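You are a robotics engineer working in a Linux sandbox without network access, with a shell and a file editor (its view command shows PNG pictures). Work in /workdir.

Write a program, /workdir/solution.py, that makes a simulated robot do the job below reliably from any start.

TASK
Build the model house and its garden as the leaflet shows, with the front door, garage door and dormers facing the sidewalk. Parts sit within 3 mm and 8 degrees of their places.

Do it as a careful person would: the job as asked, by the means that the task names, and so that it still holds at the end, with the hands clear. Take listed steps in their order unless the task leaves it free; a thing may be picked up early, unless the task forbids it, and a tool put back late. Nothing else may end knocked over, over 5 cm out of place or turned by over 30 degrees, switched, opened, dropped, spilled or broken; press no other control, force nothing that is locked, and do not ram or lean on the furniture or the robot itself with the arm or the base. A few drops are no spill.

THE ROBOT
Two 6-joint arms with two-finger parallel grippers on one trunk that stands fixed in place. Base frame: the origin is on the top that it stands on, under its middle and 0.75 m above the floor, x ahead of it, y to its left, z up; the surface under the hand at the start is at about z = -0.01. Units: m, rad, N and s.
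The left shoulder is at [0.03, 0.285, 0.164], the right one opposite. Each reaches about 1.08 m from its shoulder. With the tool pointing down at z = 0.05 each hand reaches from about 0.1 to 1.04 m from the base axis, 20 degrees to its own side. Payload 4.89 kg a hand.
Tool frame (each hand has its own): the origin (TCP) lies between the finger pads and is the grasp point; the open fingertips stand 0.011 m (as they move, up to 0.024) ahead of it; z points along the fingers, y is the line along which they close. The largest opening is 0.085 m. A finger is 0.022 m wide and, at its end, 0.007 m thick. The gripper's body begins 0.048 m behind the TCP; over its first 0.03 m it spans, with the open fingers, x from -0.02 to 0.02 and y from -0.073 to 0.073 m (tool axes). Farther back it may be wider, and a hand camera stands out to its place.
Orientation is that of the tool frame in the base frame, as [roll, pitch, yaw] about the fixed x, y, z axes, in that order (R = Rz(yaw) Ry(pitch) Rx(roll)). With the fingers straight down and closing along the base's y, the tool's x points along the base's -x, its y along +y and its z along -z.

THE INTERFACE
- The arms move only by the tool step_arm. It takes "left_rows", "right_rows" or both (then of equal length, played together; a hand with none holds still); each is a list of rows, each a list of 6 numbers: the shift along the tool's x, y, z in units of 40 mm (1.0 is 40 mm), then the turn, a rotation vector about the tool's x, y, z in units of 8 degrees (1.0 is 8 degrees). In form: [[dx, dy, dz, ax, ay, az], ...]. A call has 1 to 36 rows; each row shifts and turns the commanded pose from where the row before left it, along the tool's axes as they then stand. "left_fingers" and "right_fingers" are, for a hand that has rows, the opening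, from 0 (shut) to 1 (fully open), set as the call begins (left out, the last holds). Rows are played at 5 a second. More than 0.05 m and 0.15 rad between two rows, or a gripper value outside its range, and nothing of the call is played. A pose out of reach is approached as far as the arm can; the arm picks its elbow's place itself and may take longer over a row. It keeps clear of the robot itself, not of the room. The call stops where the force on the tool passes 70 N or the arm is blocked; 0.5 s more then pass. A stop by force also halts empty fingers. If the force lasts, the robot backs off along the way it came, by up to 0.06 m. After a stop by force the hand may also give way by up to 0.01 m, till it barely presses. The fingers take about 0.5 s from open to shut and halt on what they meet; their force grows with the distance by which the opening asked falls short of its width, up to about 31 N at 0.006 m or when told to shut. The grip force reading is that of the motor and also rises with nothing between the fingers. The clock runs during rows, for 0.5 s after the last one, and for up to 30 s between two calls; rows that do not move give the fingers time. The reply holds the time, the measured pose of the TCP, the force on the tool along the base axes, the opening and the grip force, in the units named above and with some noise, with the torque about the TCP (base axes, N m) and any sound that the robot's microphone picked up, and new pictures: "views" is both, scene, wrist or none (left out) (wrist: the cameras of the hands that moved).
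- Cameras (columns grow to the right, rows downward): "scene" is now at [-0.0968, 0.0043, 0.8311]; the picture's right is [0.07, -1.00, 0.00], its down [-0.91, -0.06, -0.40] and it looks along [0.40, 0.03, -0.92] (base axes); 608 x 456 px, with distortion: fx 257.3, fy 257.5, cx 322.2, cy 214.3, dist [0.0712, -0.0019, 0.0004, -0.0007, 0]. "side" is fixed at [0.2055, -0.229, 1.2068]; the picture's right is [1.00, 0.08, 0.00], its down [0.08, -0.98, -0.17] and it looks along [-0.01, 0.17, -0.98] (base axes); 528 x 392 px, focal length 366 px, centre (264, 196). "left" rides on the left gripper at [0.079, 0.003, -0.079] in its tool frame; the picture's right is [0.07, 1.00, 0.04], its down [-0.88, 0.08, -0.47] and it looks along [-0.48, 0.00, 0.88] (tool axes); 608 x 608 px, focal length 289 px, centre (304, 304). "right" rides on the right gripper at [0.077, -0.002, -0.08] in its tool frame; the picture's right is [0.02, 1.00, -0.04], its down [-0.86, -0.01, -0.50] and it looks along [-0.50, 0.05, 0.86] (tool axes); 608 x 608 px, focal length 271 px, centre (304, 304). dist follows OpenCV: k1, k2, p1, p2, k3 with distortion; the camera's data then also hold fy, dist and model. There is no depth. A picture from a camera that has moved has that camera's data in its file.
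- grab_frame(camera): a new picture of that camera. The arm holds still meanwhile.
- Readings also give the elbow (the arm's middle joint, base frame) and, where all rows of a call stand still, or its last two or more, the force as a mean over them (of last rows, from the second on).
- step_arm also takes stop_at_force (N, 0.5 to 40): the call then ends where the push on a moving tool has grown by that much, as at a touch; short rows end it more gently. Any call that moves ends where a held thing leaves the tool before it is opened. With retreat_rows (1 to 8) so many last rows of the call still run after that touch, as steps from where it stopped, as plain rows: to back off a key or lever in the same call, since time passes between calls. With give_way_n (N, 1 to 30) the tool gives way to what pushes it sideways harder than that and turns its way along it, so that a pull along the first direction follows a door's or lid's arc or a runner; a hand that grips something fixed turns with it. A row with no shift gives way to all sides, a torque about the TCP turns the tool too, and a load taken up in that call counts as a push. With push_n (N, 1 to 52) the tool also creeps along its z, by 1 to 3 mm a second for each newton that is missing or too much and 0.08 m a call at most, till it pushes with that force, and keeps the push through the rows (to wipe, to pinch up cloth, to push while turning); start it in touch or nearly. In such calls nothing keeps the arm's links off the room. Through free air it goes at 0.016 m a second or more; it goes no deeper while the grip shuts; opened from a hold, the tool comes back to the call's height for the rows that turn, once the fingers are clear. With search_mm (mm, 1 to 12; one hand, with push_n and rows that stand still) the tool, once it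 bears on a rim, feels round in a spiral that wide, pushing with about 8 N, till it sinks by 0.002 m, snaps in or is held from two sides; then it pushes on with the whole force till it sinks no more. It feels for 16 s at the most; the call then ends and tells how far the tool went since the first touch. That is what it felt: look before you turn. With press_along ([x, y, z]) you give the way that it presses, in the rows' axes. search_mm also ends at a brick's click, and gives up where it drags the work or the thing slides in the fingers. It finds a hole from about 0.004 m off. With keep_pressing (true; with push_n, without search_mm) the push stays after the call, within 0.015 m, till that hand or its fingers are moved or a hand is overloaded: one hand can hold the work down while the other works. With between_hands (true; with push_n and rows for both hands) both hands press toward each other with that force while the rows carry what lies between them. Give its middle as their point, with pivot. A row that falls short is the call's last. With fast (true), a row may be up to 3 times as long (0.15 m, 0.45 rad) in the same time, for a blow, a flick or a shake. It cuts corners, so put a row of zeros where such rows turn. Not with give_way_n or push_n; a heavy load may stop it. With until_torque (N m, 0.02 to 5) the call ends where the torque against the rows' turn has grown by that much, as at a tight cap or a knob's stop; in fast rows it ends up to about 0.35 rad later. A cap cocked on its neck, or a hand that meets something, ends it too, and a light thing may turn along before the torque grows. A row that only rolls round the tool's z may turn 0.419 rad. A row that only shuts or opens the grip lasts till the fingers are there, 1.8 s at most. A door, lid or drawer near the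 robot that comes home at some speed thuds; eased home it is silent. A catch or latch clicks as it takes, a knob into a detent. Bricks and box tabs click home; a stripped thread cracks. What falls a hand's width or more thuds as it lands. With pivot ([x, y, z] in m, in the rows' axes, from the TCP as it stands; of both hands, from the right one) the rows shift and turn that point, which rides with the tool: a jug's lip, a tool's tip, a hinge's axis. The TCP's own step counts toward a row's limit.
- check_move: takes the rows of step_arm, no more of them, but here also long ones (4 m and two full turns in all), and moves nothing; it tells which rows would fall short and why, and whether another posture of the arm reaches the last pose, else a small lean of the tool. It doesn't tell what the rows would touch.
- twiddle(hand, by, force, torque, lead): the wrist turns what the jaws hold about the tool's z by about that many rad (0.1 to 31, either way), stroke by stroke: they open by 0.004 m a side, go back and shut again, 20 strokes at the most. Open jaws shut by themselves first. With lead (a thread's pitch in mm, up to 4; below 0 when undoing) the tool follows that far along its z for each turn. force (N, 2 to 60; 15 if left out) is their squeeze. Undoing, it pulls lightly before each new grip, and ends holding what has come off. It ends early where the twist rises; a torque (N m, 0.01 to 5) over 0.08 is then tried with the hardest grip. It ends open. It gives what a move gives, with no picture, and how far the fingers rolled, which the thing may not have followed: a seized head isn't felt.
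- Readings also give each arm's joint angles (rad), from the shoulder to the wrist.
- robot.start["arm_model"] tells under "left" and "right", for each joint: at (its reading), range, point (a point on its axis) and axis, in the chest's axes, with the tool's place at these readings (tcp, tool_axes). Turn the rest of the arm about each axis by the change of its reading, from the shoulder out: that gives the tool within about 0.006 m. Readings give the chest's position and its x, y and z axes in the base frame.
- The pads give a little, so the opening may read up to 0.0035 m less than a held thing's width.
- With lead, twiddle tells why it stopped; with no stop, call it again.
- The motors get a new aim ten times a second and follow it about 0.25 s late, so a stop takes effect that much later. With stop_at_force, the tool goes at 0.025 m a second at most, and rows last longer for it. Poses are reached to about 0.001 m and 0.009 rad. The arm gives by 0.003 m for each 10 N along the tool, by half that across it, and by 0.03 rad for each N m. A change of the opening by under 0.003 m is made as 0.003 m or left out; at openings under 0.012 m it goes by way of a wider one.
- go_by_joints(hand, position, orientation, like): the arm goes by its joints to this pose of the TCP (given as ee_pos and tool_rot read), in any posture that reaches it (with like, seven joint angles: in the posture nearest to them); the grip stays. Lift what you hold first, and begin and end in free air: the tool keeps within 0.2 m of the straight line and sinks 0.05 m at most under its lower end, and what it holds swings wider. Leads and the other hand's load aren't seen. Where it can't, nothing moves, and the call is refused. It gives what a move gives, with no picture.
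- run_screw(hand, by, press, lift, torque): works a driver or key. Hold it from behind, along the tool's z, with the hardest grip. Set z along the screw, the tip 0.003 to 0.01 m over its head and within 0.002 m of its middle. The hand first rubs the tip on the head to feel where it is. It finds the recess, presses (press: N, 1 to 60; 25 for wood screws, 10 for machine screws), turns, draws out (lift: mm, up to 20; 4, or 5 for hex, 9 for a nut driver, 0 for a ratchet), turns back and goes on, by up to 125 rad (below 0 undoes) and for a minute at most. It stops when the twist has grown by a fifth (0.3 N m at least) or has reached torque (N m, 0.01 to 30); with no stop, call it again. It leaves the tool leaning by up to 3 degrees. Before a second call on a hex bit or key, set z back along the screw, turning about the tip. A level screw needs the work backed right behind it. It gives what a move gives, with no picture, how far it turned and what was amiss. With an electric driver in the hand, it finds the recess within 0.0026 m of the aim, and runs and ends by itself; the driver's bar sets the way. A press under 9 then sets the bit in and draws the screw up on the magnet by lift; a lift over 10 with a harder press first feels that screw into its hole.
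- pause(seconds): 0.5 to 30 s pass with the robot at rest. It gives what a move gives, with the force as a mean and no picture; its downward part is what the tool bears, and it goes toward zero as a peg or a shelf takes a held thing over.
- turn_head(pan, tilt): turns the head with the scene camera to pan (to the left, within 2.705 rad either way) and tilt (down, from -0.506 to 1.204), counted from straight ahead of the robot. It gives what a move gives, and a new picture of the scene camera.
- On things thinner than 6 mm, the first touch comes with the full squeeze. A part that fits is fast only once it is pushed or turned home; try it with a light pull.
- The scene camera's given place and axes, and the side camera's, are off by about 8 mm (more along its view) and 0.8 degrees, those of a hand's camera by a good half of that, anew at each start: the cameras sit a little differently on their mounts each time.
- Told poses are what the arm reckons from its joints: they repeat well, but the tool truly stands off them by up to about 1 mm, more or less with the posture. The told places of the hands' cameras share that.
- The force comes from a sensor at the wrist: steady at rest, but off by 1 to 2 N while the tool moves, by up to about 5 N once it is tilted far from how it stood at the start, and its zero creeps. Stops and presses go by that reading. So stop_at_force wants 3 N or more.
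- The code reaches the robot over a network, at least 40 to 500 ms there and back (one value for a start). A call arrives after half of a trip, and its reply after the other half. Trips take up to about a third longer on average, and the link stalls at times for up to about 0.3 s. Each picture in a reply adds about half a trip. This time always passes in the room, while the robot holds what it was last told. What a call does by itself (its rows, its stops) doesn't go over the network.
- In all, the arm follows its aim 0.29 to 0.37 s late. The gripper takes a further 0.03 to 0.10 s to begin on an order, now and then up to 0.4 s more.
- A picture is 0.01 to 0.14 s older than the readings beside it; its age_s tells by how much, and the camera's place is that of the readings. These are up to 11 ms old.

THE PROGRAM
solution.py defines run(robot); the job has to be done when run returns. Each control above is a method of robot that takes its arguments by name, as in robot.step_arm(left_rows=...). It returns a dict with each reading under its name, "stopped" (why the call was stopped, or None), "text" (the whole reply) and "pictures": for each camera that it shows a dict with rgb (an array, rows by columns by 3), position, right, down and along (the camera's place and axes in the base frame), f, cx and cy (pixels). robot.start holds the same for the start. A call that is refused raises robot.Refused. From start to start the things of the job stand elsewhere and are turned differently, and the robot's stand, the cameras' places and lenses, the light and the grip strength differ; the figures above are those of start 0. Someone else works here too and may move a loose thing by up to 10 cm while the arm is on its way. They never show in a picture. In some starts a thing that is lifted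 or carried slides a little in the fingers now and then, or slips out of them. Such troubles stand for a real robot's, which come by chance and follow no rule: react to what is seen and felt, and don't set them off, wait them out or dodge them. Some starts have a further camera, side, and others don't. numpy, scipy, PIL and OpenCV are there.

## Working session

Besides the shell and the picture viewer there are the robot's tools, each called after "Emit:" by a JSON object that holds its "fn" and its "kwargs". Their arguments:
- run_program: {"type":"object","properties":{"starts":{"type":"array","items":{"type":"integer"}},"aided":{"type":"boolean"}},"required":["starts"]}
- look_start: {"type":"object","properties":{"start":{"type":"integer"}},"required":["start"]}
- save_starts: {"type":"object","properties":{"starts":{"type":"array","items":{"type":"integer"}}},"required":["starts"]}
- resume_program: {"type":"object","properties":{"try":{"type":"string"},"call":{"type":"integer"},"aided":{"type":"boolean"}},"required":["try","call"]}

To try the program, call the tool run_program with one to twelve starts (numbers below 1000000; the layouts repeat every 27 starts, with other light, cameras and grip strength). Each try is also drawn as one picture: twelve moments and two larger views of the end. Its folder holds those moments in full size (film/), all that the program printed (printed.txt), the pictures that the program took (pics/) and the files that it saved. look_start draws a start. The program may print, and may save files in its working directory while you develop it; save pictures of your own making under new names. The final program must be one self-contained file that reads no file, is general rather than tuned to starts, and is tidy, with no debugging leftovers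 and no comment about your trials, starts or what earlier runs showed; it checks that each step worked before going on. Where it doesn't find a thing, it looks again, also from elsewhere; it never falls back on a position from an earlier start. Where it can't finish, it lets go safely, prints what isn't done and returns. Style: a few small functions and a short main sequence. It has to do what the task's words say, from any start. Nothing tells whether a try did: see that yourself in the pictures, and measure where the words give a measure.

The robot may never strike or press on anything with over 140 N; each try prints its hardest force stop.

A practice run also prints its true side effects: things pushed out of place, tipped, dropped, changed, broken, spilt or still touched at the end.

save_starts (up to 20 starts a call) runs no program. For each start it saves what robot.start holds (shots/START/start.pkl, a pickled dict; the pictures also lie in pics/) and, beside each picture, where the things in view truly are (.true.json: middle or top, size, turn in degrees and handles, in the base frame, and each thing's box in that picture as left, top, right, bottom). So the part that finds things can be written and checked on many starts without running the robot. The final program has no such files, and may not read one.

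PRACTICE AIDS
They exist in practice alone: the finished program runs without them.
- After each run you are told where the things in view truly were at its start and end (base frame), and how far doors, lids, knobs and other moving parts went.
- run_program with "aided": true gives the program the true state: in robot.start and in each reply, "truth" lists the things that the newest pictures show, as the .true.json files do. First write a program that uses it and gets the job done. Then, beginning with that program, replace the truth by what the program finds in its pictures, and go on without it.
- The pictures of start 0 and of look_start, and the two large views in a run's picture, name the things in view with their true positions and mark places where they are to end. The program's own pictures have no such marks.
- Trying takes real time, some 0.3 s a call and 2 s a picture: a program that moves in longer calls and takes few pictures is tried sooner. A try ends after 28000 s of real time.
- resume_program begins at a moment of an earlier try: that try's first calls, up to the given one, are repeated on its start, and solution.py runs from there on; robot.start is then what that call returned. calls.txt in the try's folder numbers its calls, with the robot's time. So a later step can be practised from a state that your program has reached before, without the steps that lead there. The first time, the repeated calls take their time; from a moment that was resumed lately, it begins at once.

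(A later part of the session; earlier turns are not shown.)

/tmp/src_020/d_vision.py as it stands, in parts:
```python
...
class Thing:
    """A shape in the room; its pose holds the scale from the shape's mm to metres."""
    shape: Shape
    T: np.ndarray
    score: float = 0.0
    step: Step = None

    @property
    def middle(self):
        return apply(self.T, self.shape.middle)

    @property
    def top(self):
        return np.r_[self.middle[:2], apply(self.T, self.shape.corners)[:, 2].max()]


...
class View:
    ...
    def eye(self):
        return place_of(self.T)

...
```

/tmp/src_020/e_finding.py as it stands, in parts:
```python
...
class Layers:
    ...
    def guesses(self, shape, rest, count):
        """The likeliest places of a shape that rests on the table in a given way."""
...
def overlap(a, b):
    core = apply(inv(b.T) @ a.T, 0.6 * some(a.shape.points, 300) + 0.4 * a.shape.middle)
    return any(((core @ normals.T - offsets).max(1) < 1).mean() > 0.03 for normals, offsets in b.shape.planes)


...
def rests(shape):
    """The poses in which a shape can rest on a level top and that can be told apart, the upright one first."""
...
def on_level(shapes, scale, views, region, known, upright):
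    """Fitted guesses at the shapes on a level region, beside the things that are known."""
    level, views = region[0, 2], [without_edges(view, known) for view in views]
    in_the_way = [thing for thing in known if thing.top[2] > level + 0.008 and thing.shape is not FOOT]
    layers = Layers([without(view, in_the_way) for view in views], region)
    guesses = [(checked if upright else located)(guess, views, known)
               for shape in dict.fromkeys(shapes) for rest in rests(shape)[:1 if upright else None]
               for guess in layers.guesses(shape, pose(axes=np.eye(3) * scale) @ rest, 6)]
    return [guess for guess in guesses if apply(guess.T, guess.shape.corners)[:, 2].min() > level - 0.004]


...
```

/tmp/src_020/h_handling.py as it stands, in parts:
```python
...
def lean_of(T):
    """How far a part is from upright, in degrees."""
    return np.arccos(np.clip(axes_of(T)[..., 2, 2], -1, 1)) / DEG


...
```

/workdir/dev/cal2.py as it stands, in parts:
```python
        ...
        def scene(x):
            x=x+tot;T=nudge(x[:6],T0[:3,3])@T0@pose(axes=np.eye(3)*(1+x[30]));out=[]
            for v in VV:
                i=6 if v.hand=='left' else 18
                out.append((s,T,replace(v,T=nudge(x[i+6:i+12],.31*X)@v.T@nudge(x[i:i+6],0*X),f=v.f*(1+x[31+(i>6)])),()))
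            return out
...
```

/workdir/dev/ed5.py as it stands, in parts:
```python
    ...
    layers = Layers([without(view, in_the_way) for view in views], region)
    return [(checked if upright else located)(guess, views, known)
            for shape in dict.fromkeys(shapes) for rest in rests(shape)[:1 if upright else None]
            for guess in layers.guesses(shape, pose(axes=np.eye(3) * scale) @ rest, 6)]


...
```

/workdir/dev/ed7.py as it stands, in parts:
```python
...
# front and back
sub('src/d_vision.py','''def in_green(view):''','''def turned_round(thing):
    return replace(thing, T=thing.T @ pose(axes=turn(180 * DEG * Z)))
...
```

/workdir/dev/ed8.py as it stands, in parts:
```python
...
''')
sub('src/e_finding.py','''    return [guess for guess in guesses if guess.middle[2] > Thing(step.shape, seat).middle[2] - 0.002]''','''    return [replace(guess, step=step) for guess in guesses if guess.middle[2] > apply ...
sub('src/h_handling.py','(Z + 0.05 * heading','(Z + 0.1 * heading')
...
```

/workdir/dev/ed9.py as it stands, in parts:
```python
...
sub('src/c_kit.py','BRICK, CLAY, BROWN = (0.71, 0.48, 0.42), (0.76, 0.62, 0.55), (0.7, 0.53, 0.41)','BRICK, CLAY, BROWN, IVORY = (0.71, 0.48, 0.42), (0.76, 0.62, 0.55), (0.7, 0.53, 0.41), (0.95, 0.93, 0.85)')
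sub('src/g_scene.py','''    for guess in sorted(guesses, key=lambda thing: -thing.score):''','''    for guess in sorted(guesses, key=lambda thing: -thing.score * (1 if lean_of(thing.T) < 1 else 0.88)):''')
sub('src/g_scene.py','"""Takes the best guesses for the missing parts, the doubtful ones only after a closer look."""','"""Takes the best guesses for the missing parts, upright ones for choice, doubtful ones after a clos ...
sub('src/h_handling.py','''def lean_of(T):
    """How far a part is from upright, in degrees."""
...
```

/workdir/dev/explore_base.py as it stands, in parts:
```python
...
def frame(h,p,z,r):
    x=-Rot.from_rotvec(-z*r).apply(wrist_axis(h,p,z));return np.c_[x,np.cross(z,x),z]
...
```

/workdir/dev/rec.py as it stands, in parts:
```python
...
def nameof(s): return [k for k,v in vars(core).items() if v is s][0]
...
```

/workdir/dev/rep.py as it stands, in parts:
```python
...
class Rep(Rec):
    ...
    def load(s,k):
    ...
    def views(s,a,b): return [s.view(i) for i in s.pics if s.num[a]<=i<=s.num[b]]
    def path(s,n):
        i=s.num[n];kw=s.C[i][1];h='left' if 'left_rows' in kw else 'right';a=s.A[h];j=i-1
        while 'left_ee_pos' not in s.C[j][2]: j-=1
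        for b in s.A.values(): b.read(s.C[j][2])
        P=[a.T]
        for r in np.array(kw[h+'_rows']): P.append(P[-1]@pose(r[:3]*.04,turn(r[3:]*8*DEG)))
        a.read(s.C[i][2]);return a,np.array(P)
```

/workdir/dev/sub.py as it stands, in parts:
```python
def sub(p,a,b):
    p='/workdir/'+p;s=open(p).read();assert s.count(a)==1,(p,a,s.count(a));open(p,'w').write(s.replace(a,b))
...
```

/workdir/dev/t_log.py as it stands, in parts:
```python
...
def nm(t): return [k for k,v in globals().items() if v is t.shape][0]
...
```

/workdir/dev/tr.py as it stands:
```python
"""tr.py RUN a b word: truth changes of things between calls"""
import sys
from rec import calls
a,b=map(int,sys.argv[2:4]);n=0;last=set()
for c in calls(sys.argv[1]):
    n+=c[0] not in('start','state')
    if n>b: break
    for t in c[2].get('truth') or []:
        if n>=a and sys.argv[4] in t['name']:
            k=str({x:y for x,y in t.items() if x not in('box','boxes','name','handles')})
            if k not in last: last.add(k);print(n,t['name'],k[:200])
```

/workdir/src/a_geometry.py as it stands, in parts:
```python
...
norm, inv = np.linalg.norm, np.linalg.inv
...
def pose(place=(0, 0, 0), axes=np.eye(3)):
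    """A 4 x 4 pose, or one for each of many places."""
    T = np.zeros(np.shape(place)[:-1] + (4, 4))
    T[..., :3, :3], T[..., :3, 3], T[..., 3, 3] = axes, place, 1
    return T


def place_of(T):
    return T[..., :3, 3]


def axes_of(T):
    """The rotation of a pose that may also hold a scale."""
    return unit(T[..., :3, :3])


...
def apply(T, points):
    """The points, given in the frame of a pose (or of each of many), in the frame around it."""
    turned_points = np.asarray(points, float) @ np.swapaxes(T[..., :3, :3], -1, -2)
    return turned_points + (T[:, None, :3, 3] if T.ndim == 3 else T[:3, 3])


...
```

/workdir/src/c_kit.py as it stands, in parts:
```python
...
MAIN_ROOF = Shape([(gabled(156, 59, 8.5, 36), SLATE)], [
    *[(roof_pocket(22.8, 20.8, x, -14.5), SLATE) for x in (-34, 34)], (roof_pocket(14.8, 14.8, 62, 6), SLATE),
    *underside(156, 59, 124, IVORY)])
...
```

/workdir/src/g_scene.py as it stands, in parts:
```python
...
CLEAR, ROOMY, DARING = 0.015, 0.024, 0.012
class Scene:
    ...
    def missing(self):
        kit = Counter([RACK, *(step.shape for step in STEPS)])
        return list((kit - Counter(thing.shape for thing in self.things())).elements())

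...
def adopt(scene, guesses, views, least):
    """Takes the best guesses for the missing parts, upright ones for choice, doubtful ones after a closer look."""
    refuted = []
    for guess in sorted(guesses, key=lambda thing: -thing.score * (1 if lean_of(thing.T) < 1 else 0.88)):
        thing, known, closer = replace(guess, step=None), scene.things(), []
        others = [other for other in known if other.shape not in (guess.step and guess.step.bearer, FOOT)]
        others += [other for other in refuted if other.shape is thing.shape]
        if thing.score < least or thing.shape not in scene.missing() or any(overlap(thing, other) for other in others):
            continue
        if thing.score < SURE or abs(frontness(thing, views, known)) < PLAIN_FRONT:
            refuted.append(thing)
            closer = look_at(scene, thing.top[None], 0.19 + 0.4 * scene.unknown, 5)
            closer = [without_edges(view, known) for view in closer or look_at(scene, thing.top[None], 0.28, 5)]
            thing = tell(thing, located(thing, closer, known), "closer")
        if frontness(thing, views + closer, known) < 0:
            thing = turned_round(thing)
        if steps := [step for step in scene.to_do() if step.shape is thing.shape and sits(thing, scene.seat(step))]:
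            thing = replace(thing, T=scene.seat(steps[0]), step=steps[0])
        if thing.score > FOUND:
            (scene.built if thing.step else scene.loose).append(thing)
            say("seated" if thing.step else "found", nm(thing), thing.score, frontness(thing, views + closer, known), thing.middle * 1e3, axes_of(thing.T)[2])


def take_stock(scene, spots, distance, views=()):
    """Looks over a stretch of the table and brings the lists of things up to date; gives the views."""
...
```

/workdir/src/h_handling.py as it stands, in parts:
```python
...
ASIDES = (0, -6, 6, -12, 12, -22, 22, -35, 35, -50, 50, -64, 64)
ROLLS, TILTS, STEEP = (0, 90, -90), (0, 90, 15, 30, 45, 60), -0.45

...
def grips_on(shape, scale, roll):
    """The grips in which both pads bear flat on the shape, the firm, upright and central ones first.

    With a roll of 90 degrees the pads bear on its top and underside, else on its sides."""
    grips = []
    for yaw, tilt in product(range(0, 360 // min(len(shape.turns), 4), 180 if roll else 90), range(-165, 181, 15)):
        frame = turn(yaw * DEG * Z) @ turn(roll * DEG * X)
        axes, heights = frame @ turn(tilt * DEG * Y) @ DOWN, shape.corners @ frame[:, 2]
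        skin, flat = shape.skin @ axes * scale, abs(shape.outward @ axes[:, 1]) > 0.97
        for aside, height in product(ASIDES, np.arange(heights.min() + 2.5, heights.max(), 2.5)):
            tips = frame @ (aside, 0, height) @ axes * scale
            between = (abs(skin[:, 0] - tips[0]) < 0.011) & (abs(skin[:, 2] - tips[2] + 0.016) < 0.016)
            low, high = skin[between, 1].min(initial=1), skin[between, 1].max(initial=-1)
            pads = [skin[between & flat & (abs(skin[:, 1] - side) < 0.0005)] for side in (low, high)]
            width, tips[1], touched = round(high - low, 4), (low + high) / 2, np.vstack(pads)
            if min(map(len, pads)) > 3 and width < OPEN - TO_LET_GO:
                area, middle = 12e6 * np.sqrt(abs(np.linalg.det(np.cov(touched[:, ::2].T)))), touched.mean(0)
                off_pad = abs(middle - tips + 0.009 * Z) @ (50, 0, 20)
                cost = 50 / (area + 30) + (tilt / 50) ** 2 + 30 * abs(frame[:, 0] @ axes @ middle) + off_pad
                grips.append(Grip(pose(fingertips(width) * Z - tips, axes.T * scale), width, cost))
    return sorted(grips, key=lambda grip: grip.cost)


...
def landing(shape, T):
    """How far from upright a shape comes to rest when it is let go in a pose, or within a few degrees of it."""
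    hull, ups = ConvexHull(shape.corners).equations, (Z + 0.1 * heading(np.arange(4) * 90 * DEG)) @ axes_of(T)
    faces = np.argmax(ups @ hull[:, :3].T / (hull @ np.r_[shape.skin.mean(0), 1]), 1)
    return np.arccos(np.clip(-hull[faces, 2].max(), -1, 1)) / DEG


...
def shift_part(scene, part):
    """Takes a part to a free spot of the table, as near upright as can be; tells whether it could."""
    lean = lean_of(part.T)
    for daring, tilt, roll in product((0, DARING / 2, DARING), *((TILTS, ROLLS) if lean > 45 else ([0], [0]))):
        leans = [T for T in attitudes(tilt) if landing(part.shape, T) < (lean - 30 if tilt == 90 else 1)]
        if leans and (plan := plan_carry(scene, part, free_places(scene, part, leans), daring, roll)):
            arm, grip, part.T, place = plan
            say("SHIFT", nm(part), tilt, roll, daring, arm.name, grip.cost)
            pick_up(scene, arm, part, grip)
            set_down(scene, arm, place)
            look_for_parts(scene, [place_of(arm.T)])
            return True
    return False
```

```bash
cd /workdir/dev; cat t_try.py; echo ------; cat mkresume.py; echo ------; cat t_drop.py; echo ------; cat t_log.py; echo -----; cat q31.py; echo ----; cat sub.py; cat build.py
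```

```text
def trial(sc):
    look_for_parts(sc,[np.array([.38,.2,0])])
    part=[t for t in sc.loose if t.shape is MAIN_ROOF][0];arm=sc.arms[0]
    def show(tag):
        o=arm.robot.robot.grab_frame(camera='scene');print(tag,place_of(arm.T).round(4),arm.robot.last.get('left_force'),[(t['centre'],t['yaw'],t['tilt']) for t in o['truth'] if t['name']=='main roof'])
    way=unit(-part.T[:3,2]*(X+Y));P=apply(part.T,[(0,-29.5,0),(0,29.5,0)]);top=P[P[:,2].argmax()]
    R=np.c_[way,np.cross(-Z,way),-Z];T=lambda d,h:pose(top+d*way+(h+fingertips(.013))*Z,R)
    travel(sc,arm,T(0,.02),.013)
    arm.move(T(0,-.01),stride=.002,stop_at_force=3);show('touch')
    arm.move(pose(.06*way)@arm.T,stride=.004,push_n=4);show('drag')
    rise(sc,arm,.013);part.score=0
    look_for_parts(sc,[np.array([.38,.23,0])]);part=[t for t in sc.loose if t.shape is MAIN_ROOF][0]
    way=unit(-part.T[:3,2]*(X+Y));P=apply(part.T,[(0,-29.5,0),(0,29.5,0)]);top=P[P[:,2].argmax()];R=np.c_[way,np.cross(-Z,way),-Z]
    travel(sc,arm,T(-.025,.02),.013);arm.move(T(-.025,-.014),**WARILY);show('behind')
    for d in np.arange(-.01,.09,.015): arm.move(T(d,-.014),**WARILY);show('push')
------
"""mkresume.py RUN CALL TRIES [tails]: solution.py that takes up the recorded scene (first snapshot at or after CALL's, or the last before) and goes on till TRIES parts more are built. Resume at a step_arm call."""
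import sys,base64,pickle,subprocess,zlib
from rep import *
run,n,more=sys.argv[1],int(sys.argv[2]),int(sys.argv[3])
r=Rep(run,n+120);k=max(k for k,i in enumerate(r.states) if i<r.num[n+1]);d=r.C[r.states[k]][1]
st=dict(r.start);st.pop('truth',0);st['pictures']={h:dict(p,rgb=np.zeros_like(p['rgb'])) for h,p in st['pictures'].items()}
blob=base64.b64encode(zlib.compress(pickle.dumps((st,d))))
open('t_res.py','w').write('''
import base64,zlib
def run(robot):
    st,d=pickle.loads(zlib.decompress(base64.b64decode(%r)));now=robot.start
    class R:
        start=st;Refused=robot.Refused
        def __getattr__(s,n): return getattr(robot,n)
    rec=Recorder(R());rec.start=dict(st,truth=0);sc=Scene(rec)
    sc.fixed,sc.built,sc.loose=[[Thing(globals()[n],T,1) for n,T in g] for g in d['things']]
    sc.fixed=sc.trunk+sc.fixed[-2:]
    for t,n in zip(sc.built[1:],d['steps'][1:]): t.step=[x for x in STEPS if x.name==n][0]
    sc.table,sc.scale,sc.top,sc.unknown=d['table'],d['scale'],d['top'],0;sc.arms[0].frame=d['frame']
    for a,l,w in zip(sc.arms,d['lens'],d['white']): a.lens,a.white,a.slack=l,w,0;a.read(now);a.opening=a.width
    snapshot(sc);goal=len(sc.built)+%d
    try:
        if 'trial' in globals(): return trial(sc)
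        try: recover(sc)
        except Setback as e: say('SETBACK',e)
        persist(rec,sc,lambda sc:len(sc.built)<goal and build(sc),recover)
    except Exception as e: say(traceback.format_exc());print('CRASH',repr(e))
'''%(blob,more))
subprocess.run(['python3','build.py','t_log.py','t_res.py',*sys.argv[4:]])
------

# ---- dev harness: lets parts fall during the lift
_pick=pick_up;_rng=None;_dropped=Counter()
def pick_up(scene,arm,part,grip):
    global _rng
    _rng=_rng or np.random.default_rng(int(scene.scale*1e9))
    _pick(scene,arm,part,grip)
    key=scene.to_do()[0].name;_dropped[key]+=1
    if _dropped[key]==1 and _rng.random()<P_DROP:
        h=_rng.uniform(.015,.075);say('FAULT',nm(part),round(h*1e3))
        arm.move(backed(arm.T,h),stride=.02);w=arm.opening;arm.held=None
        rows=[[*(axes_of(arm.T).T@np.r_[_rng.normal(size=2)*.002,.008]/.04),0,0,0]]*3
        arm.opening=min(w+.008,OPEN);arm.read(arm.robot.step_arm(**{arm.name+'_rows':[[float(x) for x in r] for r in rows],arm.name+'_fingers':arm.opening/OPEN}))
        raise Setback('harness slip')
P_DROP=.4
------

# ---- dev logging
import pickle, time, traceback
np.set_printoptions(precision=4,suppress=True,linewidth=220)
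def say(*a): print('[%.0f]'%time.process_time(),*a,file=open('log.txt','a'))
class Recorder:
    def __init__(s,robot):
        s.robot=robot;s.start=robot.start;s.Refused=robot.Refused;s.n=0;s.f=open('calls.pkl','wb');s.keep('start',{},robot.start)
    def keep(s,name,kw,o):
        o=dict(o);o['pictures']={k:dict(p,rgb=cv2.imencode('.png',p['rgb'])[1]) for k,p in o.get('pictures',{}).items() if k in('left','right')}
        pickle.dump((name,kw,o),s.f);s.f.flush()
    def __getattr__(s,name):
        def call(**kw):
            o=getattr(s.robot,name)(**kw);s.n+=1;s.keep(name,kw,o);s.last=o
            if name=='step_arm':
                h='left' if 'left_rows' in kw else 'right'
                say('  #%d'%s.n,h,len(kw[h+'_rows']),'t',o['time'],o[h+'_ee_pos'],'F',o[h+'_force'],'w',o[h+'_width'],o['stopped'] or '',{k:v for k,v in o.items() if k not in s.start and 'allow a turn' not in k and 'mean' not in k} or '')
            else: say('  #%d'%s.n,name,kw)
            return o
        return call
def nm(t): return [k for k,v in globals().items() if v is t.shape][0]
def tell(thing,seen,tag='again'):
    say(tag, nm(thing), thing.step is not None, seen.score, (seen.middle - thing.middle)@axes_of(thing.T) * 1e3, turn_of(seen.T @ inv(thing.T)) / DEG);return seen
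def snapshot(scene):
    scene.arms[0].robot.keep('state',dict(things=[[(nm(t),t.T) for t in g] for g in (scene.fixed,scene.built,scene.loose)],steps=[t.step and t.step.name for t in scene.built],frame=scene.arms[0].frame,lens=[a.lens for a in scene.arms],white=[a.white for a in scene.arms],table=scene.table,scale=scene.scale,top=scene.top),{})
_run=run
def run(robot):
    try: _run(Recorder(robot))
    except Exception as e: say(traceback.format_exc());print('CRASH',repr(e))
    import resource;say('MEM',resource.getrusage(0).ru_maxrss>>10)
-----
"""replay take_stock on recorded views: RUN a b [names to strike]"""
from rep import *
def test(run,a,b,strike=(),survey=False):
    r=Rep(run,b+80)
    if survey: r.load(0)
    else: r.at(a)
    sc=r.scene;V=r.views(a,b) if not survey else [r.view(i) for i in r.pics if i<r.states[0]]
    if survey: sc.loose=[]
    for n,P in strike:
        sc.loose=[t for t in sc.loose if nm(t)!=n]
    calls=[]
    def look_at(scene,spots,distance,times,views=()):
        if len(spots)==1: calls.append(1)
        return V
    core.look_at=look_at;out=[]
    core.say=lambda *a:out.append(' '.join(str(np.round(x,2)) if not isinstance(x,str) else x for x in a)) if not survey or a[2]<.62 or a[-1][2]<.99 else 0
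    spots=sc.top if survey else sc.top[norm(sc.top[:,:2]-strike[0][1],axis=1)<.14]
    t=time.process_time();take_stock(sc,spots,.24);print(run,a,out,'missing',[nameof(s) for s in sc.missing()],'closer',len(calls),'%.0fs'%(time.process_time()-t),flush=True)
    return r
if __name__=='__main__':
    test('019_start213',402,420,[('HEDGE',(.37,-.43))])
    test('019_start213',456,480,[('HEDGE',(.26,-.03))])
    test('019_start213',521,532,[('HEDGE',(.31,.22))])
    test('019_start213',548,559,[('HEDGE',(.31,.22))])
    test('019_start190',462,480,[('X',(.285,-.28))])
    test('019_start196',284,300,[('X',(.15,-.14))])
    for s in (190,192,196): test('019_start%d'%s,1,130,survey=True)
----
def sub(p,a,b):
    p='/workdir/'+p;s=open(p).read();assert s.count(a)==1,(p,a,s.count(a));open(p,'w').write(s.replace(a,b))
def cut(p,a,b,new):
    p='/workdir/'+p;s=open(p).read();assert s.count(a)==1,(p,a,s.count(a));i=s.index(a);j=s.index(b,i) if b else len(s);open(p,'w').write(s[:i]+new+s[j:])
"""build.py [dev files...]: solution.py = src/*.py + dev tails"""
import glob,sys
open('/workdir/solution.py','w').write(''.join(open(f).read() for f in sorted(glob.glob('/workdir/src/*.py'))+['/workdir/dev/'+a for a in sys.argv[1:]]))
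```

```bash
cd /workdir/dev; cat rep.py; echo -----; cat q32.py; echo -----; cat q18.py; echo; ls ../runs | tr '\n' ' '; df -h /workdir | tail -1
```

```text
"""replay of a recorded build"""
from rec import *
core.say=lambda *a:0;core.tell=lambda a,b,c=0:b;core.nm=nm=lambda t:nameof(t.shape)
class Rep(Rec):
    def __init__(s,run,limit=1500):
        super().__init__(run,limit);s.states=[i for i,c in enumerate(s.C) if c[0]=='state']
        s.num={};n=0
        for i,c in enumerate(s.C):
            if c[0] not in('start','state'): n+=1;s.num[n]=i
    def load(s,k):
        i=s.states[k];d=s.C[i][1];sc=s.scene
        sc.fixed,sc.built,sc.loose=[[Thing(getattr(core,n),T) for n,T in g] for g in d['things']]
        sc.fixed=sc.trunk+sc.fixed[-2:]
        for t,n in zip(sc.built[1:],d.get('steps',[0])[1:]): t.step=[x for x in STEPS if x.name==n][0]
        sc.table,sc.scale,sc.top,sc.unknown=d['table'],d['scale'],d['top'],0
        for a,l,w in zip(sc.arms,d['lens'],d['white']): a.lens,a.white,a.slack,a.held=l,w,0,None
        sc.arms[0].frame=d.get('frame',np.eye(4))
        for t in sc.things(): t.score=1
        end=(s.states+[1e9])[k%len(s.states)+1]
        j=i
        while 'left_ee_pos' not in s.C[j][2]: j-=1
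        for a in sc.arms: a.read(s.C[j][2])
        return d,[p for p in s.pics if i<p<end]
    def at(s,n):
        """load the last state before call n"""
        return s.load(max([0]+[k for k,i in enumerate(s.states) if i<s.num[n]]))
    def views(s,a,b): return [s.view(i) for i in s.pics if s.num[a]<=i<=s.num[b]]
    def path(s,n):
        i=s.num[n];kw=s.C[i][1];h='left' if 'left_rows' in kw else 'right';a=s.A[h];j=i-1
        while 'left_ee_pos' not in s.C[j][2]: j-=1
        for b in s.A.values(): b.read(s.C[j][2])
        P=[a.T]
        for r in np.array(kw[h+'_rows']): P.append(P[-1]@pose(r[:3]*.04,turn(r[3:]*8*DEG)))
        a.read(s.C[i][2]);return a,np.array(P)
-----
from q31 import *
r=test('020_start222',279,292,[('X',(.47,.235))]);true=[t for t in r.scene.loose if t.shape is MAIN_ROOF][0];pickle.dump(true.T,open('/tmp/roof222.pkl','wb'))
r=Rep('022_start222');r.load(0);sc=r.scene
for a,b in ((1,10),(1,40),(1,128)):
    V=r.views(a,b);known=sc.things();W=[without_edges(v,known) for v in V]
    print(len(V),'true',located(true,W,known).score)
    spots=sc.top[norm(sc.top[:,:2]-(.38,.2),axis=1)<.2]
    for h in (0,9,18):
      for cell in (.0025,.005):
        region=spots*(X+Y)+(sc.table+h*sc.scale)*Z;level=region[0,2]
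        way=[t for t in known if t.top[2]>level+.008 and t.shape is not FOOT]
        L=Layers([without(v,way) for v in W],region,cell)
        G=[g for rest in rests(MAIN_ROOF) if axes_of(rest)[2,2]<-.5 for g in L.guesses(MAIN_ROOF,pose(axes=np.eye(3)*sc.scale)@rest,6)][:6]
        print('  ',h,cell,[(int(norm(g.middle-true.middle)*1e3),int(np.arccos(axes_of(g.T)[:,2]@axes_of(true.T)[:,2])/DEG),round(float(located(g,W,known).score),2)) for g in G])
-----
"""which tumbled poses can be handled"""
from rep import *
r=Rep('015_start135',200);r.load(0);sc=r.scene
class Done(Exception): pass
def pk(scene,arm,part,grip): info.update(arm=arm.name,tilt0=lean_of(part.T@inv(grip.hold)),w=grip.width,cost=grip.cost,hold=grip.hold)
def sd(scene,arm,place): info.update(place=place);raise Done
core.pick_up,core.set_down=pk,sd
core.say=lambda *a:info.update(say=a[2:5])
seen=set()
for st in STEPS:
    s=st.shape
    if s not in seen and (len(sys.argv)<2 or nameof(s) in sys.argv):
      seen.add(s)
      for rest in rests(s)[1:]:
        part=Thing(s,pose((.42,.33,sc.table),turn(.6*Z)*sc.scale)@rest,1);sc.loose=[part];info={};t=time.process_time()
        p=plan_carry(sc,part,sc.seat(st)@pose(st.drop*Z)@s.turns)
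        if p: out='direct cost %.1f'%p[1].cost
        else:
            try: out=shift_part(sc,part)
            except Done: out='shift %s hand %.0f>%.0f w%.0f cost %.1f up %s lands %.0f'%(info['say'],180-info['tilt0'],180-lean_of(info['place']@inv(info['hold'])),info['w']*1e3,info['cost'],axes_of(info['place'])[2].round(1),landing(s,info['place']))
        print(nameof(s),axes_of(rest)[2].round(1),out,'%.0fs'%(time.process_time()-t),flush=True)
    sc.built.append(Thing(s,sc.seat(st),1,st))

003_start0 004_start0 005_start0 006_start16 006_start2 007_start1 008_start1 008_start26 008_start5 008_start8 009_start1 009_start26 009_start5 009_start8 010_start26 010_start5 010_start8 011_start1 011_start16 011_start26 011_start8 012_start2 012_start3 012_start4 012_start6 012_start7 012_start8 013_start4 014_start110 014_start112 014_start117 014_start118 014_start119 014_start120 014_start121 014_start122 015_start135 015_start139 015_start140 015_start144 015_start147 015_start150 015_start152 015_start153 016_start154 016_start155 016_start156 016_start157 016_start158 016_start159 016_start160 016_start166 016_start174 016_start180 017_start157 018_start157 019_start190 019_start192 019_start196 019_start207 019_start211 019_start213 020_start216 020_start218 020_start220 020_start221 020_start222 020_start224 020_start226 020_start227 020_start228 021_start224 022_start222 /dev/vda        252G   15G   67G  19% /
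```

```bash
cd /workdir/dev; python3 - <<'E'
from sub import *
sub('src/e_finding.py','''    guesses = [(checked if upright else located)(guess, views, known)
               for shape in dict.fromkeys(shapes) for rest in rests(shape)[:1 if upright else None]
               for guess in layers.guesses(shape, pose(axes=np.eye(3) * scale) @ rest, 6)]
    return [guess for guess in guesses if apply(guess.T, guess.shape.corners)[:, 2].min() > level - 0.004]
''','''    return [(checked if upright else located)(guess, views, known)
            for shape in dict.fromkeys(shapes) for rest in rests(shape)[:1 if upright else None]
            for guess in layers.guesses(shape, pose(axes=np.eye(3) * scale) @ rest, 6)]
''')
sub('src/g_scene.py','''        if thing.score < least or thing.shape not in scene.missing() or any(overlap(thing, other) for other in others):
            continue
''','''        if thing.score < least or thing.shape not in scene.missing():
            continue
        if thing.corners[:, 2].min() < scene.table - 0.004 or any(overlap(thing, other) for other in others):
            continue
''')
sub('src/d_vision.py','''    @property
    def top(self):
        return np.r_[self.middle[:2], apply(self.T, self.shape.corners)[:, 2].max()]
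''','''    @property
    def corners(self):
        return apply(self.T, self.shape.corners)

    @property
    def top(self):
        return np.r_[self.middle[:2], self.corners[:, 2].max()]
''')
E
cat > q33.py <<'E'
from q31 import *
T=pickle.load(open('/tmp/roof222.pkl','rb'));print(apply(T,MAIN_ROOF.middle),axes_of(T))
for a,b in ((1,10),(1,40)):
    r=Rep('022_start222');r.load(0);sc=r.scene;V=r.views(a,b)
    core.look_at=lambda *a,**k:V;out=[]
    core.say=lambda *a:out.append(' '.join(str(np.round(x,2)) if not isinstance(x,str) else x for x in a))
    print([nameof(s) for s in sc.missing()])
    take_stock(sc,sc.top[norm(sc.top[:,:2]-(.38,.2),axis=1)<.14],.24);print(out)
    for t in sc.loose:
        if t.shape is MAIN_ROOF: print(t.middle,axes_of(t.T))
E
python3 q33.py
```

```text
[0.363 0.202 0.015] [[-0.406  0.65  -0.643]
 [ 0.904  0.182 -0.387]
 [-0.135 -0.738 -0.661]]
['MAIN_ROOF']
['found MAIN_ROOF 0.78 19.74 [363.24 201.7   15.2 ] [ 0.13  0.74 -0.66]']
[0.363 0.202 0.015] [[ 0.406 -0.651 -0.641]
 [-0.904 -0.184 -0.385]
 [ 0.133  0.736 -0.663]]
['MAIN_ROOF']
['found MAIN_ROOF 0.75 1.14 [363.23 201.72  15.04] [-0.13 -0.74 -0.66]']
[0.363 0.202 0.015] [[-0.406  0.652 -0.641]
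 [ 0.904  0.184 -0.386]
 [-0.134 -0.736 -0.664]]
```

```bash
cd /workdir/dev; python3 q18.py 2>&1 | cut -c1-200
```

```text
DECK [0. 1. 0.] direct cost 1.8 0s
DECK [1. 0. 0.] direct cost 1.5 0s
DECK [-0.  0. -1.] shift (90, 0, 0) hand 60>30 w32 cost 6.4 up [-1.  0.  0.] lands 90 1s
GROUND_FLOOR [0. 1. 0.] shift (30, 90, 0) hand 0>60 w42 cost 0.1 up [0.  0.5 0.9] lands 0 5s
GROUND_FLOOR [-1.  0.  0.] direct cost 0.6 0s
GROUND_FLOOR [ 0. -1.  0.] shift (30, 90, 0) hand 0>60 w42 cost 0.1 up [ 0.  -0.5  0.9] lands 0 1s
GROUND_FLOOR [1. 0. 0.] direct cost 0.6 0s
GROUND_FLOOR [ 0.   0.2 -1. ] shift (90, 0, 0) hand 61>30 w57 cost 6.2 up [ 1. -0.  0.] lands 90 1s
GROUND_FLOOR [ 0.  -0.2 -1. ] shift (90, 0, 0) hand 61>30 w57 cost 6.2 up [-1.  0.  0.] lands 90 1s
GARAGE [-1.  0.  0.] direct cost 0.6 1s
GARAGE [0. 1. 0.] shift (0, 0, 0) hand 45>45 w63 cost 1.1 up [ 0. -0.  1.] lands 0 3s
GARAGE [ 0. -1.  0.] shift (0, 0, 0) hand 30>60 w63 cost 1.7 up [-0. -0.  1.] lands 0 3s
GARAGE [1. 0. 0.] direct cost 0.6 0s
GARAGE [ 0.  -0.2 -1. ] shift (90, 0, 0) hand 61>30 w57 cost 6.0 up [ 1. -0.  0.] lands 90 3s
GARAGE [ 0.   0.2 -1. ] shift (90, 0, 0) hand 46>30 w63 cost 6.0 up [0. 1. 0.] lands 90 1s
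GARAGE_ROOF [1. 0. 0.] direct cost 1.0 0s
GARAGE_ROOF [ 0.  -0.5 -0.8] shift (60, 0, 0) hand 28>60 w63 cost 6.1 up [-0.   0.9  0.5] lands 0 3s
COLUMN [0. 1. 0.] direct cost 2.0 0s
PORCH_ROOF [0. 1. 0.] direct cost 1.4 0s
PORCH_ROOF [ 1. -0.  0.] direct cost 1.0 0s
PORCH_ROOF [ 0.4 -0.  -0.9] shift (45, 0, 0) hand 52>60 w32 cost 5.3 up [0.7 0.  0.7] lands 0 1s
UPPER_FLOOR [-1.  0.  0.] direct cost 0.6 1s
UPPER_FLOOR [0. 1. 0.] shift (30, 90, 0) hand 0>60 w34 cost 0.1 up [ 0.  -0.5  0.9] lands 0 2s
UPPER_FLOOR [ 0.   0.2 -1. ] shift (90, 0, 0) hand 61>30 w57 cost 6.2 up [-1.  0.  0.] lands 90 1s
MAIN_ROOF [1. 0. 0.] direct cost 0.9 1s
MAIN_ROOF [ 0.  -0.7 -0.7] False 7s
MAIN_ROOF [-1.  0.  0.] direct cost 0.9 0s
MAIN_ROOF [ 0.   0.7 -0.7] False 5s
CHIMNEY [0. 1. 0.] direct cost 1.8 0s
CHIMNEY [-0.  0. -1.] shift (90, 0, 0) hand 60>30 w14 cost 6.3 up [-1.  0.  0.] lands 88 1s
DORMER [0. 1. 0.] direct cost 1.4 1s
DORMER [ 1. -0.  0.] shift (0, 0, 0) hand 60>30 w21 cost 0.7 up [0. 0. 1.] lands 0 1s
DORMER [ 0.6 -0.  -0.8] shift (90, 0, 0) hand 54>0 w21 cost 3.5 up [-1.  0.  0.] lands 90 1s
HEDGE [0. 1. 0.] shift (0, 0, 0) hand 45>45 w58 cost 1.9 up [-0.  0.  1.] lands 0 1s
HEDGE [-1.  0.  0.] direct cost 0.8 0s
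FENCE [ 0.   1.  -0.2] shift (15, 0, 0.012) hand 56>30 w72 cost 2.8 up [-0.  -0.3  1. ] lands 0 4s
FENCE [-0.  0. -1.] shift (90, 0, 0) hand 60>30 w10 cost 6.2 up [-1.  0.  0.] lands 92 0s
FENCE [ 1.  0. -0.] direct cost 1.3 0s
CYPRESS [1.  0.1 0. ] direct cost 1.6 1s
CYPRESS [-0.  0. -1.] shift (90, 0, 0) hand 60>30 w23 cost 6.6 up [-1.  0.  0.] lands 90 1s
ROUND_TREE [-0.9  0.1  0.3] direct cost 0.6 0s
ROUND_TREE [-0.1  0.5 -0.9] shift (90, 0, 0) hand 49>15 w38 cost 4.9 up [-1.  0.  0.] lands 90 0s
ROUND_TREE [-0.  0. -1.] shift (90, 0, 0) hand 60>30 w38 cost 6.3 up [-1.  0.  0.] lands 90 0s
```

```bash
cd /workdir/dev; grep -n "found\|SETBACK\|SHIFT\|STRUCK" ../runs/020_start227/log.txt | tail -22 | cut -c1-200; cat crop.py; cat pics.py
```

```text
124:[43] found COLUMN 0.6803115880563948 inf [474.6979 -47.0761  19.5977] [0. 0. 1.]
125:[43] found COLUMN 0.6524363891172681 inf [526.8828 106.0649  19.5977] [0. 0. 1.]
126:[43] found PORCH_ROOF 0.6512661936652973 inf [ 443.1257 -509.4863    9.7733] [0. 0. 1.]
127:[43] found DORMER 0.606356236457567 inf [ 384.7058 -441.4658   15.7275] [0. 0. 1.]
139:[145] found FENCE 0.6051808321340975 inf [ 638.5139 -312.7558   11.2619] [0. 0. 1.]
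151:[147] found DORMER 0.6001045540540445 inf [ 343.8708 -329.7207   15.7275] [0. 0. 1.]
163:[150] found GARAGE_ROOF 0.6364981238202901 inf [ 197.2147 -417.0811   12.7504] [0. 0. 1.]
199:[155] SETBACK a part slipped out of the fingers
211:[178] found GROUND_FLOOR 0.9099803104669555 133.41525662047377 [488.3162 220.4483  22.5252] [0. 0. 1.]
600:[235] SETBACK a part slipped out of the fingers
614:[253] found FENCE 0.7755420836108589 inf [ 521.5105 -176.8432    3.7677] [ 0.      0.9801 -0.1984]
616:[258] SETBACK a part can't be gripped where it lies
632:[268] SETBACK a part can't be gripped where it lies
647:[276] SETBACK a part can't be gripped where it lies
669:[287] SETBACK a part can't be gripped where it lies
691:[297] SETBACK a part can't be gripped where it lies
718:[309] SETBACK a part can't be gripped where it lies
744:[321] SETBACK a part can't be gripped where it lies
764:[331] SETBACK a part can't be gripped where it lies
776:[338] SETBACK a part can't be gripped where it lies
792:[347] SETBACK a part can't be gripped where it lies
806:[355] SETBACK a part can't be gripped where it lies
"""crop(run,a,b,point): crops round a point from the closest pictures"""
from rep import *
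from util import sheet
def crops(run,a,b,P,n=4,R=.04):
    r=Rep(run,b+90);r.at(a);ims=[];P=np.array(P)
    for v in best_views(r.views(a,b),P,n):
        c=v.pixels(P).astype(int);h=int(R*v.f/norm(v.eye-P));im=np.clip(v.image*v.gain*1.3,0,255).astype('u1')
        im=np.pad(im,((h,h),(h,h),(0,0)))[c[1]:c[1]+2*h,c[0]:c[0]+2*h][::-1,::-1];ims.append(cv2.resize(im,(280,280),interpolation=cv2.INTER_CUBIC))
    return ims
"""pics.py RUN n n n: raw wrist pictures of calls"""
import sys,cv2
from rec import calls,dec
from util import sheet
N=list(map(int,sys.argv[2:]));n=0;ims=[]
for c in calls(sys.argv[1]):
    n+=c[0] not in('start','state')
    if c[0]=='grab_frame' and N and n>=N[0]:
        N.pop(0);im=dec(c[2])['pictures'][c[1]['camera']]['rgb'][::-1,::-1][130:500,120:490].copy();cv2.putText(im,str(n),(5,20),0,.7,(255,255,0),2);ims.append(cv2.resize(im,(300,300),interpolation=cv2.INTER_AREA))
    if not N: break
sheet(ims,4)
```

```bash
cd /workdir/dev; python3 - <<'E'
from sub import *
sub('src/h_handling.py','ROLLS, TILTS, STEEP = (0, 90, -90), (0, 90, 15, 30, 45, 60), -0.45','ROLLS, TILTS, STEEP = (0, 90, -90, 112, -112), (0, 90, 15, 30, 45, 52, 60), -0.45')
sub('src/h_handling.py','abs(shape.outward @ axes[:, 1]) > 0.97','abs(shape.outward @ axes[:, 1]) > (0.92 if roll else 0.97)')
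E
python3 q18.py MAIN_ROOF FENCE GARAGE_ROOF | cut -c1-200
python3 - <<'E'
import sys;sys.path.insert(0,'/workdir/dev')
from rep import *
G=grips_on(MAIN_ROOF,.001,112)
print(len(G))
for g in G[:14]: print(g.width,round(g.cost,2),(place_of(inv(g.hold))).round(1),axes_of(inv(g.hold))[:,2].round(2))
E
```

```text
GARAGE_ROOF [1. 0. 0.] direct cost 1.0 0s
GARAGE_ROOF [ 0.  -0.5 -0.8] shift (52, 112, 0) hand 36>60 w19 cost 0.9 up [ 0.  -0.8  0.6] lands 0 4s
MAIN_ROOF [1. 0. 0.] direct cost 0.9 1s
MAIN_ROOF [ 0.  -0.7 -0.7] shift (52, 112, 0) hand 25>60 w15 cost 0.6 up [ 0.  -0.8  0.6] lands 0 6s
MAIN_ROOF [-1.  0.  0.] direct cost 0.9 0s
MAIN_ROOF [ 0.   0.7 -0.7] shift (52, 112, 0) hand 25>60 w15 cost 0.6 up [-0.   0.8  0.6] lands 0 3s
FENCE [ 0.   1.  -0.2] shift (15, 0, 0.012) hand 56>30 w72 cost 2.8 up [-0.  -0.3  1. ] lands 0 9s
FENCE [-0.  0. -1.] shift (90, 0, 0) hand 60>30 w10 cost 6.2 up [-1.  0.  0.] lands 92 1s
FENCE [ 1.  0. -0.] direct cost 1.3 0s
4574
0.0436 0.09 [-0.   1.2 12.6] [-0.    0.93  0.37]
0.0436 0.09 [-0.  -1.2 12.6] [-0.   -0.93  0.37]
0.0426 0.13 [-0.  -1.4 12. ] [-0.    0.93  0.37]
0.0426 0.13 [ 0.   1.4 12. ] [-0.   -0.93  0.37]
0.0417 0.18 [ 0.   4.  11.4] [-0.   -0.93  0.37]
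0.0417 0.18 [-0.  -4.  11.4] [-0.    0.93  0.37]
0.0408 0.25 [ 0.   6.6 10.9] [-0.   -0.93  0.37]
0.0408 0.25 [-0.  -6.6 10.9] [-0.    0.93  0.37]
0.0436 0.28 [ 6.  -1.2 12.6] [-0.   -0.93  0.37]
0.0436 0.28 [-6.   1.2 12.6] [-0.    0.93  0.37]
0.0436 0.28 [-6.  -1.2 12.6] [-0.   -0.93  0.37]
0.0436 0.28 [ 6.   1.2 12.6] [-0.    0.93  0.37]
0.0436 0.31 [ 0.3  1.9 12.8] [0.26 0.9  0.36]
0.0436 0.31 [-0.3  1.9 12.8] [-0.26  0.9   0.36]
```

```bash
cd /workdir/dev; python3 - <<'E'
from sub import *
sub('src/h_handling.py','(0.92 if roll else 0.97)','(0.92 if roll % 90 else 0.97)')
sub('src/h_handling.py','''                cost = 50 / (area + 30) + (tilt / 50) ** 2 + 30 * abs(frame[:, 0] @ axes @ middle) + off_pad
''','''                weakness = 2 - 30 * width if roll % 90 else 50 / (area + 30)
                cost = weakness + (tilt / 50) ** 2 + 30 * abs(frame[:, 0] @ axes @ middle) + off_pad
''')
sub('src/h_handling.py','''    for daring, tilt, roll in product((0, DARING / 2, DARING), *((TILTS, ROLLS) if lean > 45 else ([0], [0]))):
''','''    rolls, tilts = (ROLLS, TILTS) if lean > 45 else ([0], [0])
    for roll, daring, tilt in product(rolls, (0, DARING / 2, DARING), tilts):
''')
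E
python3 q18.py MAIN_ROOF GROUND_FLOOR GARAGE_ROOF | cut -c1-200
cat > q34.py <<'E'
from rep import *
class Done(Exception): pass
def pk(scene,arm,part,grip): info.update(arm=arm.name,tilt0=lean_of(part.T@inv(grip.hold)),w=grip.width,cost=grip.cost,hold=grip.hold)
def sd(scene,arm,place): info.update(place=place);raise Done
core.pick_up,core.set_down=pk,sd
core.say=lambda *a:info.update(say=a[2:5])
def attempt(sc,part):
    global info;info={};t=time.process_time()
    try: out=shift_part(sc,part)
    except Done: out='shift %s %s hand %.0f>%.0f w%.0f cost %.1f at %s up %s lands %.0f'%(info['say'],info['arm'],180-info['tilt0'],180-lean_of(info['place']@inv(info['hold'])),info['w']*1e3,info['cost'],place_of(inv(info['hold'])).round(),axes_of(info['place'])[2].round(1),landing(part.shape,info['place']))
    print(nm(part),out,'%.0fs'%(time.process_time()-t),flush=True)
if __name__=='__main__':
    r=Rep('022_start222',30);r.load(0);sc=r.scene;part=Thing(MAIN_ROOF,pickle.load(open('/tmp/roof222.pkl','rb')),1);sc.loose.append(part);attempt(sc,part)
E
python3 q34.py
```

```text
GROUND_FLOOR [0. 1. 0.] shift (30, 90, 0) hand 0>60 w42 cost 0.1 up [0.  0.5 0.9] lands 0 6s
GROUND_FLOOR [-1.  0.  0.] direct cost 0.6 0s
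GROUND_FLOOR [ 0. -1.  0.] shift (30, 90, 0) hand 0>60 w42 cost 0.1 up [ 0.  -0.5  0.9] lands 0 4s
GROUND_FLOOR [1. 0. 0.] direct cost 0.6 0s
GROUND_FLOOR [ 0.   0.2 -1. ] shift (90, 0, 0) hand 61>30 w57 cost 6.2 up [ 1. -0.  0.] lands 90 1s
GROUND_FLOOR [ 0.  -0.2 -1. ] shift (90, 0, 0) hand 61>30 w57 cost 6.2 up [-1.  0.  0.] lands 90 1s
GARAGE_ROOF [1. 0. 0.] direct cost 1.0 0s
GARAGE_ROOF [ 0.  -0.5 -0.8] shift (60, 0, 0) hand 28>60 w63 cost 6.1 up [-0.   0.9  0.5] lands 0 3s
MAIN_ROOF [1. 0. 0.] direct cost 0.9 1s
MAIN_ROOF [ 0.  -0.7 -0.7] shift (52, 112, 0) hand 25>60 w36 cost 1.1 up [ 0.  -0.8  0.6] lands 0 9s
MAIN_ROOF [-1.  0.  0.] direct cost 0.9 0s
MAIN_ROOF [ 0.   0.7 -0.7] shift (52, 112, 0) hand 25>60 w36 cost 1.1 up [-0.   0.8  0.6] lands 0 7s
MAIN_ROOF shift (90, 0, 0) right hand 50>60 w55 cost 9.9 at [-23.   0. -11.] up [-1.  0.  0.] lands 90 2s
```

```bash
cd /workdir/dev; echo 'ROLLS=(112,-112)' > t_x.py; python3 mkresume.py 020_start222 278 1 t_x.py
```

```text
(no output)
```

Emit:
{"fn": "resume_program", "kwargs": {"try": "020_start222", "call": 278, "aided": true}}

```text
start 222: the program ran to its end; ended at 989 s after 68 calls; force stops 0; side effects: none; picture: runs/023_start222/film.png
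truly, at the start (base frame, m): brick ground floor middle [0.237, 0.396, 0.013], turned 107.0 degrees; upper floor middle [0.287, 0.23, 0.009], turned 174.0 degrees; main roof middle [0.484, 0.318, 0.008], turned 166.0 degrees; dormer middle [0.312, -0.266, 0.006], turned -76.0 degrees; dormer middle [0.362, -0.289, 0.006], turned -162.0 degrees; chimney middle [0.511, -0.363, 0.008], turned -72.0 degrees; brick garage middle [0.28, -0.332, 0.01], turned 144.0 degrees; garage roof middle [0.15, -0.158, 0.003], turned -76.0 degrees; porch deck middle [0.493, -0.079, -0.003], turned -118.0 degrees; porch roof middle [0.445, 0.502, 0.001], turned -103.0 degrees; porch column middle [0.071, -0.2, 0.01], turned 101.0 degrees; porch column middle [0.356, -0.209, 0.01], turned -126.0 degrees; round model tree middle [0.296, -0.219, 0.021], turned -117.0 degrees; round model tree middle [0.324, 0.499, 0.021], turned -50.0 degrees; model cypress middle [0.397, -0.494, 0.031], turned 159.0 degrees; model hedge middle [0.368, -0.413, 0.001], turned -169.0 degrees
truly, at the end (base frame, m): brick ground floor middle [0.359, 0.037, 0.029], turned -94.0 degrees; upper floor middle [0.359, 0.037, 0.063], turned 86.0 degrees; main roof middle [0.359, 0.037, 0.092], turned -94.0 degrees; dormer middle [0.312, -0.266, 0.006], turned -76.0 degrees; dormer middle [0.362, -0.289, 0.006], turned -162.0 degrees; chimney middle [0.511, -0.363, 0.008], turned -72.0 degrees; brick garage middle [0.346, -0.061, 0.027], turned -94.0 degrees; garage roof middle [0.346, -0.061, 0.052], turned -94.0 degrees; porch deck middle [0.319, 0.054, 0.01], turned -94.0 degrees; porch roof middle [0.32, 0.054, 0.05], turned 86.0 degrees; porch column middle [0.321, 0.071, 0.027], turned 176.0 degrees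; round model tree middle [0.296, -0.219, 0.021], turned -117.0 degrees; round model tree middle [0.324, 0.499, 0.021], turned -50.0 degrees; model cypress middle [0.397, -0.494, 0.031], turned 159.0 degrees; model hedge middle [0.368, -0.413, 0.001], turned -169.0 degrees; picket fence middle [0.549, -0.309, 0.002], turned 3.0 degrees
```

```bash
cd /workdir/dev; grep -v "^.\{1,6\}   #" ../runs/023_start222/log.txt | cut -c1-170 | head -30; python3 tr.py 023_start222 1 68 "main roof" | cut -c1-150 | head -30
```

```text
[5] again ROUND_TREE False 0.8899807712067381 [-0.1469 -0.6393  0.    ] [ 0.      0.     -1.3263]
[5] again UPPER_FLOOR True 0.5062944344409271 [-0.2574 -0.0057  0.    ] [0.     0.     0.3134]
[5] again PORCH_ROOF True 0.7166778059264336 [0.36   0.6649 0.    ] [ 0.      0.     -0.3268]
[6] again GARAGE_ROOF True 0.7930140132370586 [ 0.2947 -0.1204  0.    ] [ 0.      0.     -0.2694]
[24] closer MAIN_ROOF False 0.7492914394810486 [ 0.2504 -0.0949 -0.0912] [-0.      0.     -0.0059]
[24] found MAIN_ROOF 0.7492914394810486 2.3452119705780206e-05 [477.1566  77.0459   3.8705] [-0.0008  0.6918 -0.7221]
[24] ===== main roof
[27] SHIFT MAIN_ROOF 52 112 0 left 1.6043823526268062
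[27] hover 0.7765174023356254 [0.3686 0.3925 0.    ]
[27] gripped 0.7629175681257612 [-0.2987 -0.1901  0.1211] 17.3 18.599999999999998
[28] hold SLID 0.6427740537062546 0.7590556323175989 [ 0.2854 -0.1366  0.3842] [-0.8469 -0.2757 -0.0083]
[30] again MAIN_ROOF False 0.24856060781689385 [-1.3987 -3.8796 -3.1842] [-1.0058 -0.5255  0.847 ]
[30] STRUCK MAIN_ROOF
[30] again UPPER_FLOOR True 0.5651326091051383 [-0.2462  0.1171  0.    ] [0.     0.     0.3268]
[40] found MAIN_ROOF 0.768599997350516 251.71917045977114 [508.759  302.1023   7.9271] [0. 0. 1.]
[40] ===== main roof
[41] hover 0.778941285165337 [0.2791 0.1193 0.    ]
[41] gripped 0.692092920388422 [-0.4116  0.017   0.1538] 54.699999999999996 54.699999999999996
[42] hold SLID 0.7120000557774474 0.8130664602866488 [ 0.4652  0.1406 -0.244 ] [-0.3918  0.3748  0.1329]
[42] hold SLID 0.6753670807446843 0.7798831933776144 [ 0.2313 -0.1112  0.215 ] [ 0.4046 -0.3308 -0.0707]
[42] TOUCH main roof 0 left 11.82 drop [0.] off [-0.1438  0.163  10.9584] seat [-0.2695  0.3024  0.1377] x [-0.9999  0.0053 -0.0131] aside [0. 0. 0.] left
[42] hold SAME 0.7462156161688439 0.7462156161688439 [ 0.1303 -0.0196 -0.0004] [-0.0001  0.0001 -0.0292]
[42] TOUCH main roof 1 left -0.27 drop [0.] off [ 0.2686  0.0736 -0.2458] seat [-0.2499  0.2525  0.3776] x [-1.     -0.0011 -0.0028] aside [0. 0. 0.] left
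[43] again MAIN_ROOF True 0.7429962713009278 [0.0454 0.2712 0.    ] [0.     0.     0.0677]
[44] again PORCH_ROOF True 0.7703670291457104 [0.4054 0.4571 0.    ] [ 0.      0.     -0.1462]
1 main roof {'centre': [0.477, 0.077, 0.003], 'size': [0.145, 0.055, 0.033], 'yaw': -90.0, 'tilt': 137, 'foot_top_z': [-0.028, 0.034]}
31 main roof {'centre': [0.531, 0.076, 0.121], 'size': [0.145, 0.055, 0.033], 'yaw': -90.0, 'tilt': 135, 'foot_top_z': [0.09, 0.152]}
32 main roof {'centre': [0.509, 0.324, 0.058], 'size': [0.145, 0.055, 0.033], 'yaw': 0.0, 'tilt': 51, 'foot_top_z': [0.026, 0.089]}
34 main roof {'centre': [0.509, 0.324, 0.031], 'size': [0.145, 0.055, 0.033], 'yaw': 1.0, 'tilt': 52, 'foot_top_z': [-0.001, 0.063]}
35 main roof {'centre': [0.509, 0.324, 0.023], 'size': [0.145, 0.055, 0.033], 'yaw': 0.0, 'tilt': 51, 'foot_top_z': [-0.009, 0.055]}
36 main roof {'centre': [0.509, 0.322, 0.023], 'size': [0.145, 0.055, 0.033], 'yaw': 0.0, 'tilt': 48, 'foot_top_z': [-0.009, 0.054]}
37 main roof {'centre': [0.509, 0.303, 0.008], 'size': [0.145, 0.055, 0.033], 'yaw': 1.0, 'tilt': 0, 'foot_top_z': [-0.009, 0.025]}
51 main roof {'centre': [0.508, 0.303, 0.008], 'size': [0.145, 0.055, 0.033], 'yaw': 1.0, 'tilt': 0, 'foot_top_z': [-0.009, 0.025]}
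53 main roof {'centre': [0.508, 0.303, 0.028], 'size': [0.145, 0.055, 0.033], 'yaw': 1.0, 'tilt': 0, 'foot_top_z': [0.011, 0.044]}
54 main roof {'centre': [0.359, 0.038, 0.117], 'size': [0.145, 0.055, 0.033], 'yaw': -94.0, 'tilt': 0, 'foot_top_z': [0.1, 0.134]}
56 main roof {'centre': [0.359, 0.038, 0.103], 'size': [0.145, 0.055, 0.033], 'yaw': -95.0, 'tilt': 1, 'foot_top_z': [0.085, 0.12]}
57 main roof {'centre': [0.359, 0.038, 0.103], 'size': [0.145, 0.055, 0.033], 'yaw': -95.0, 'tilt': 1, 'foot_top_z': [0.085, 0.121]}
58 main roof {'centre': [0.359, 0.037, 0.099], 'size': [0.145, 0.055, 0.033], 'yaw': -94.0, 'tilt': 0, 'foot_top_z': [0.082, 0.116]}
59 main roof {'centre': [0.359, 0.037, 0.092], 'size': [0.145, 0.055, 0.033], 'yaw': -94.0, 'tilt': 0, 'foot_top_z': [0.075, 0.108]}
```

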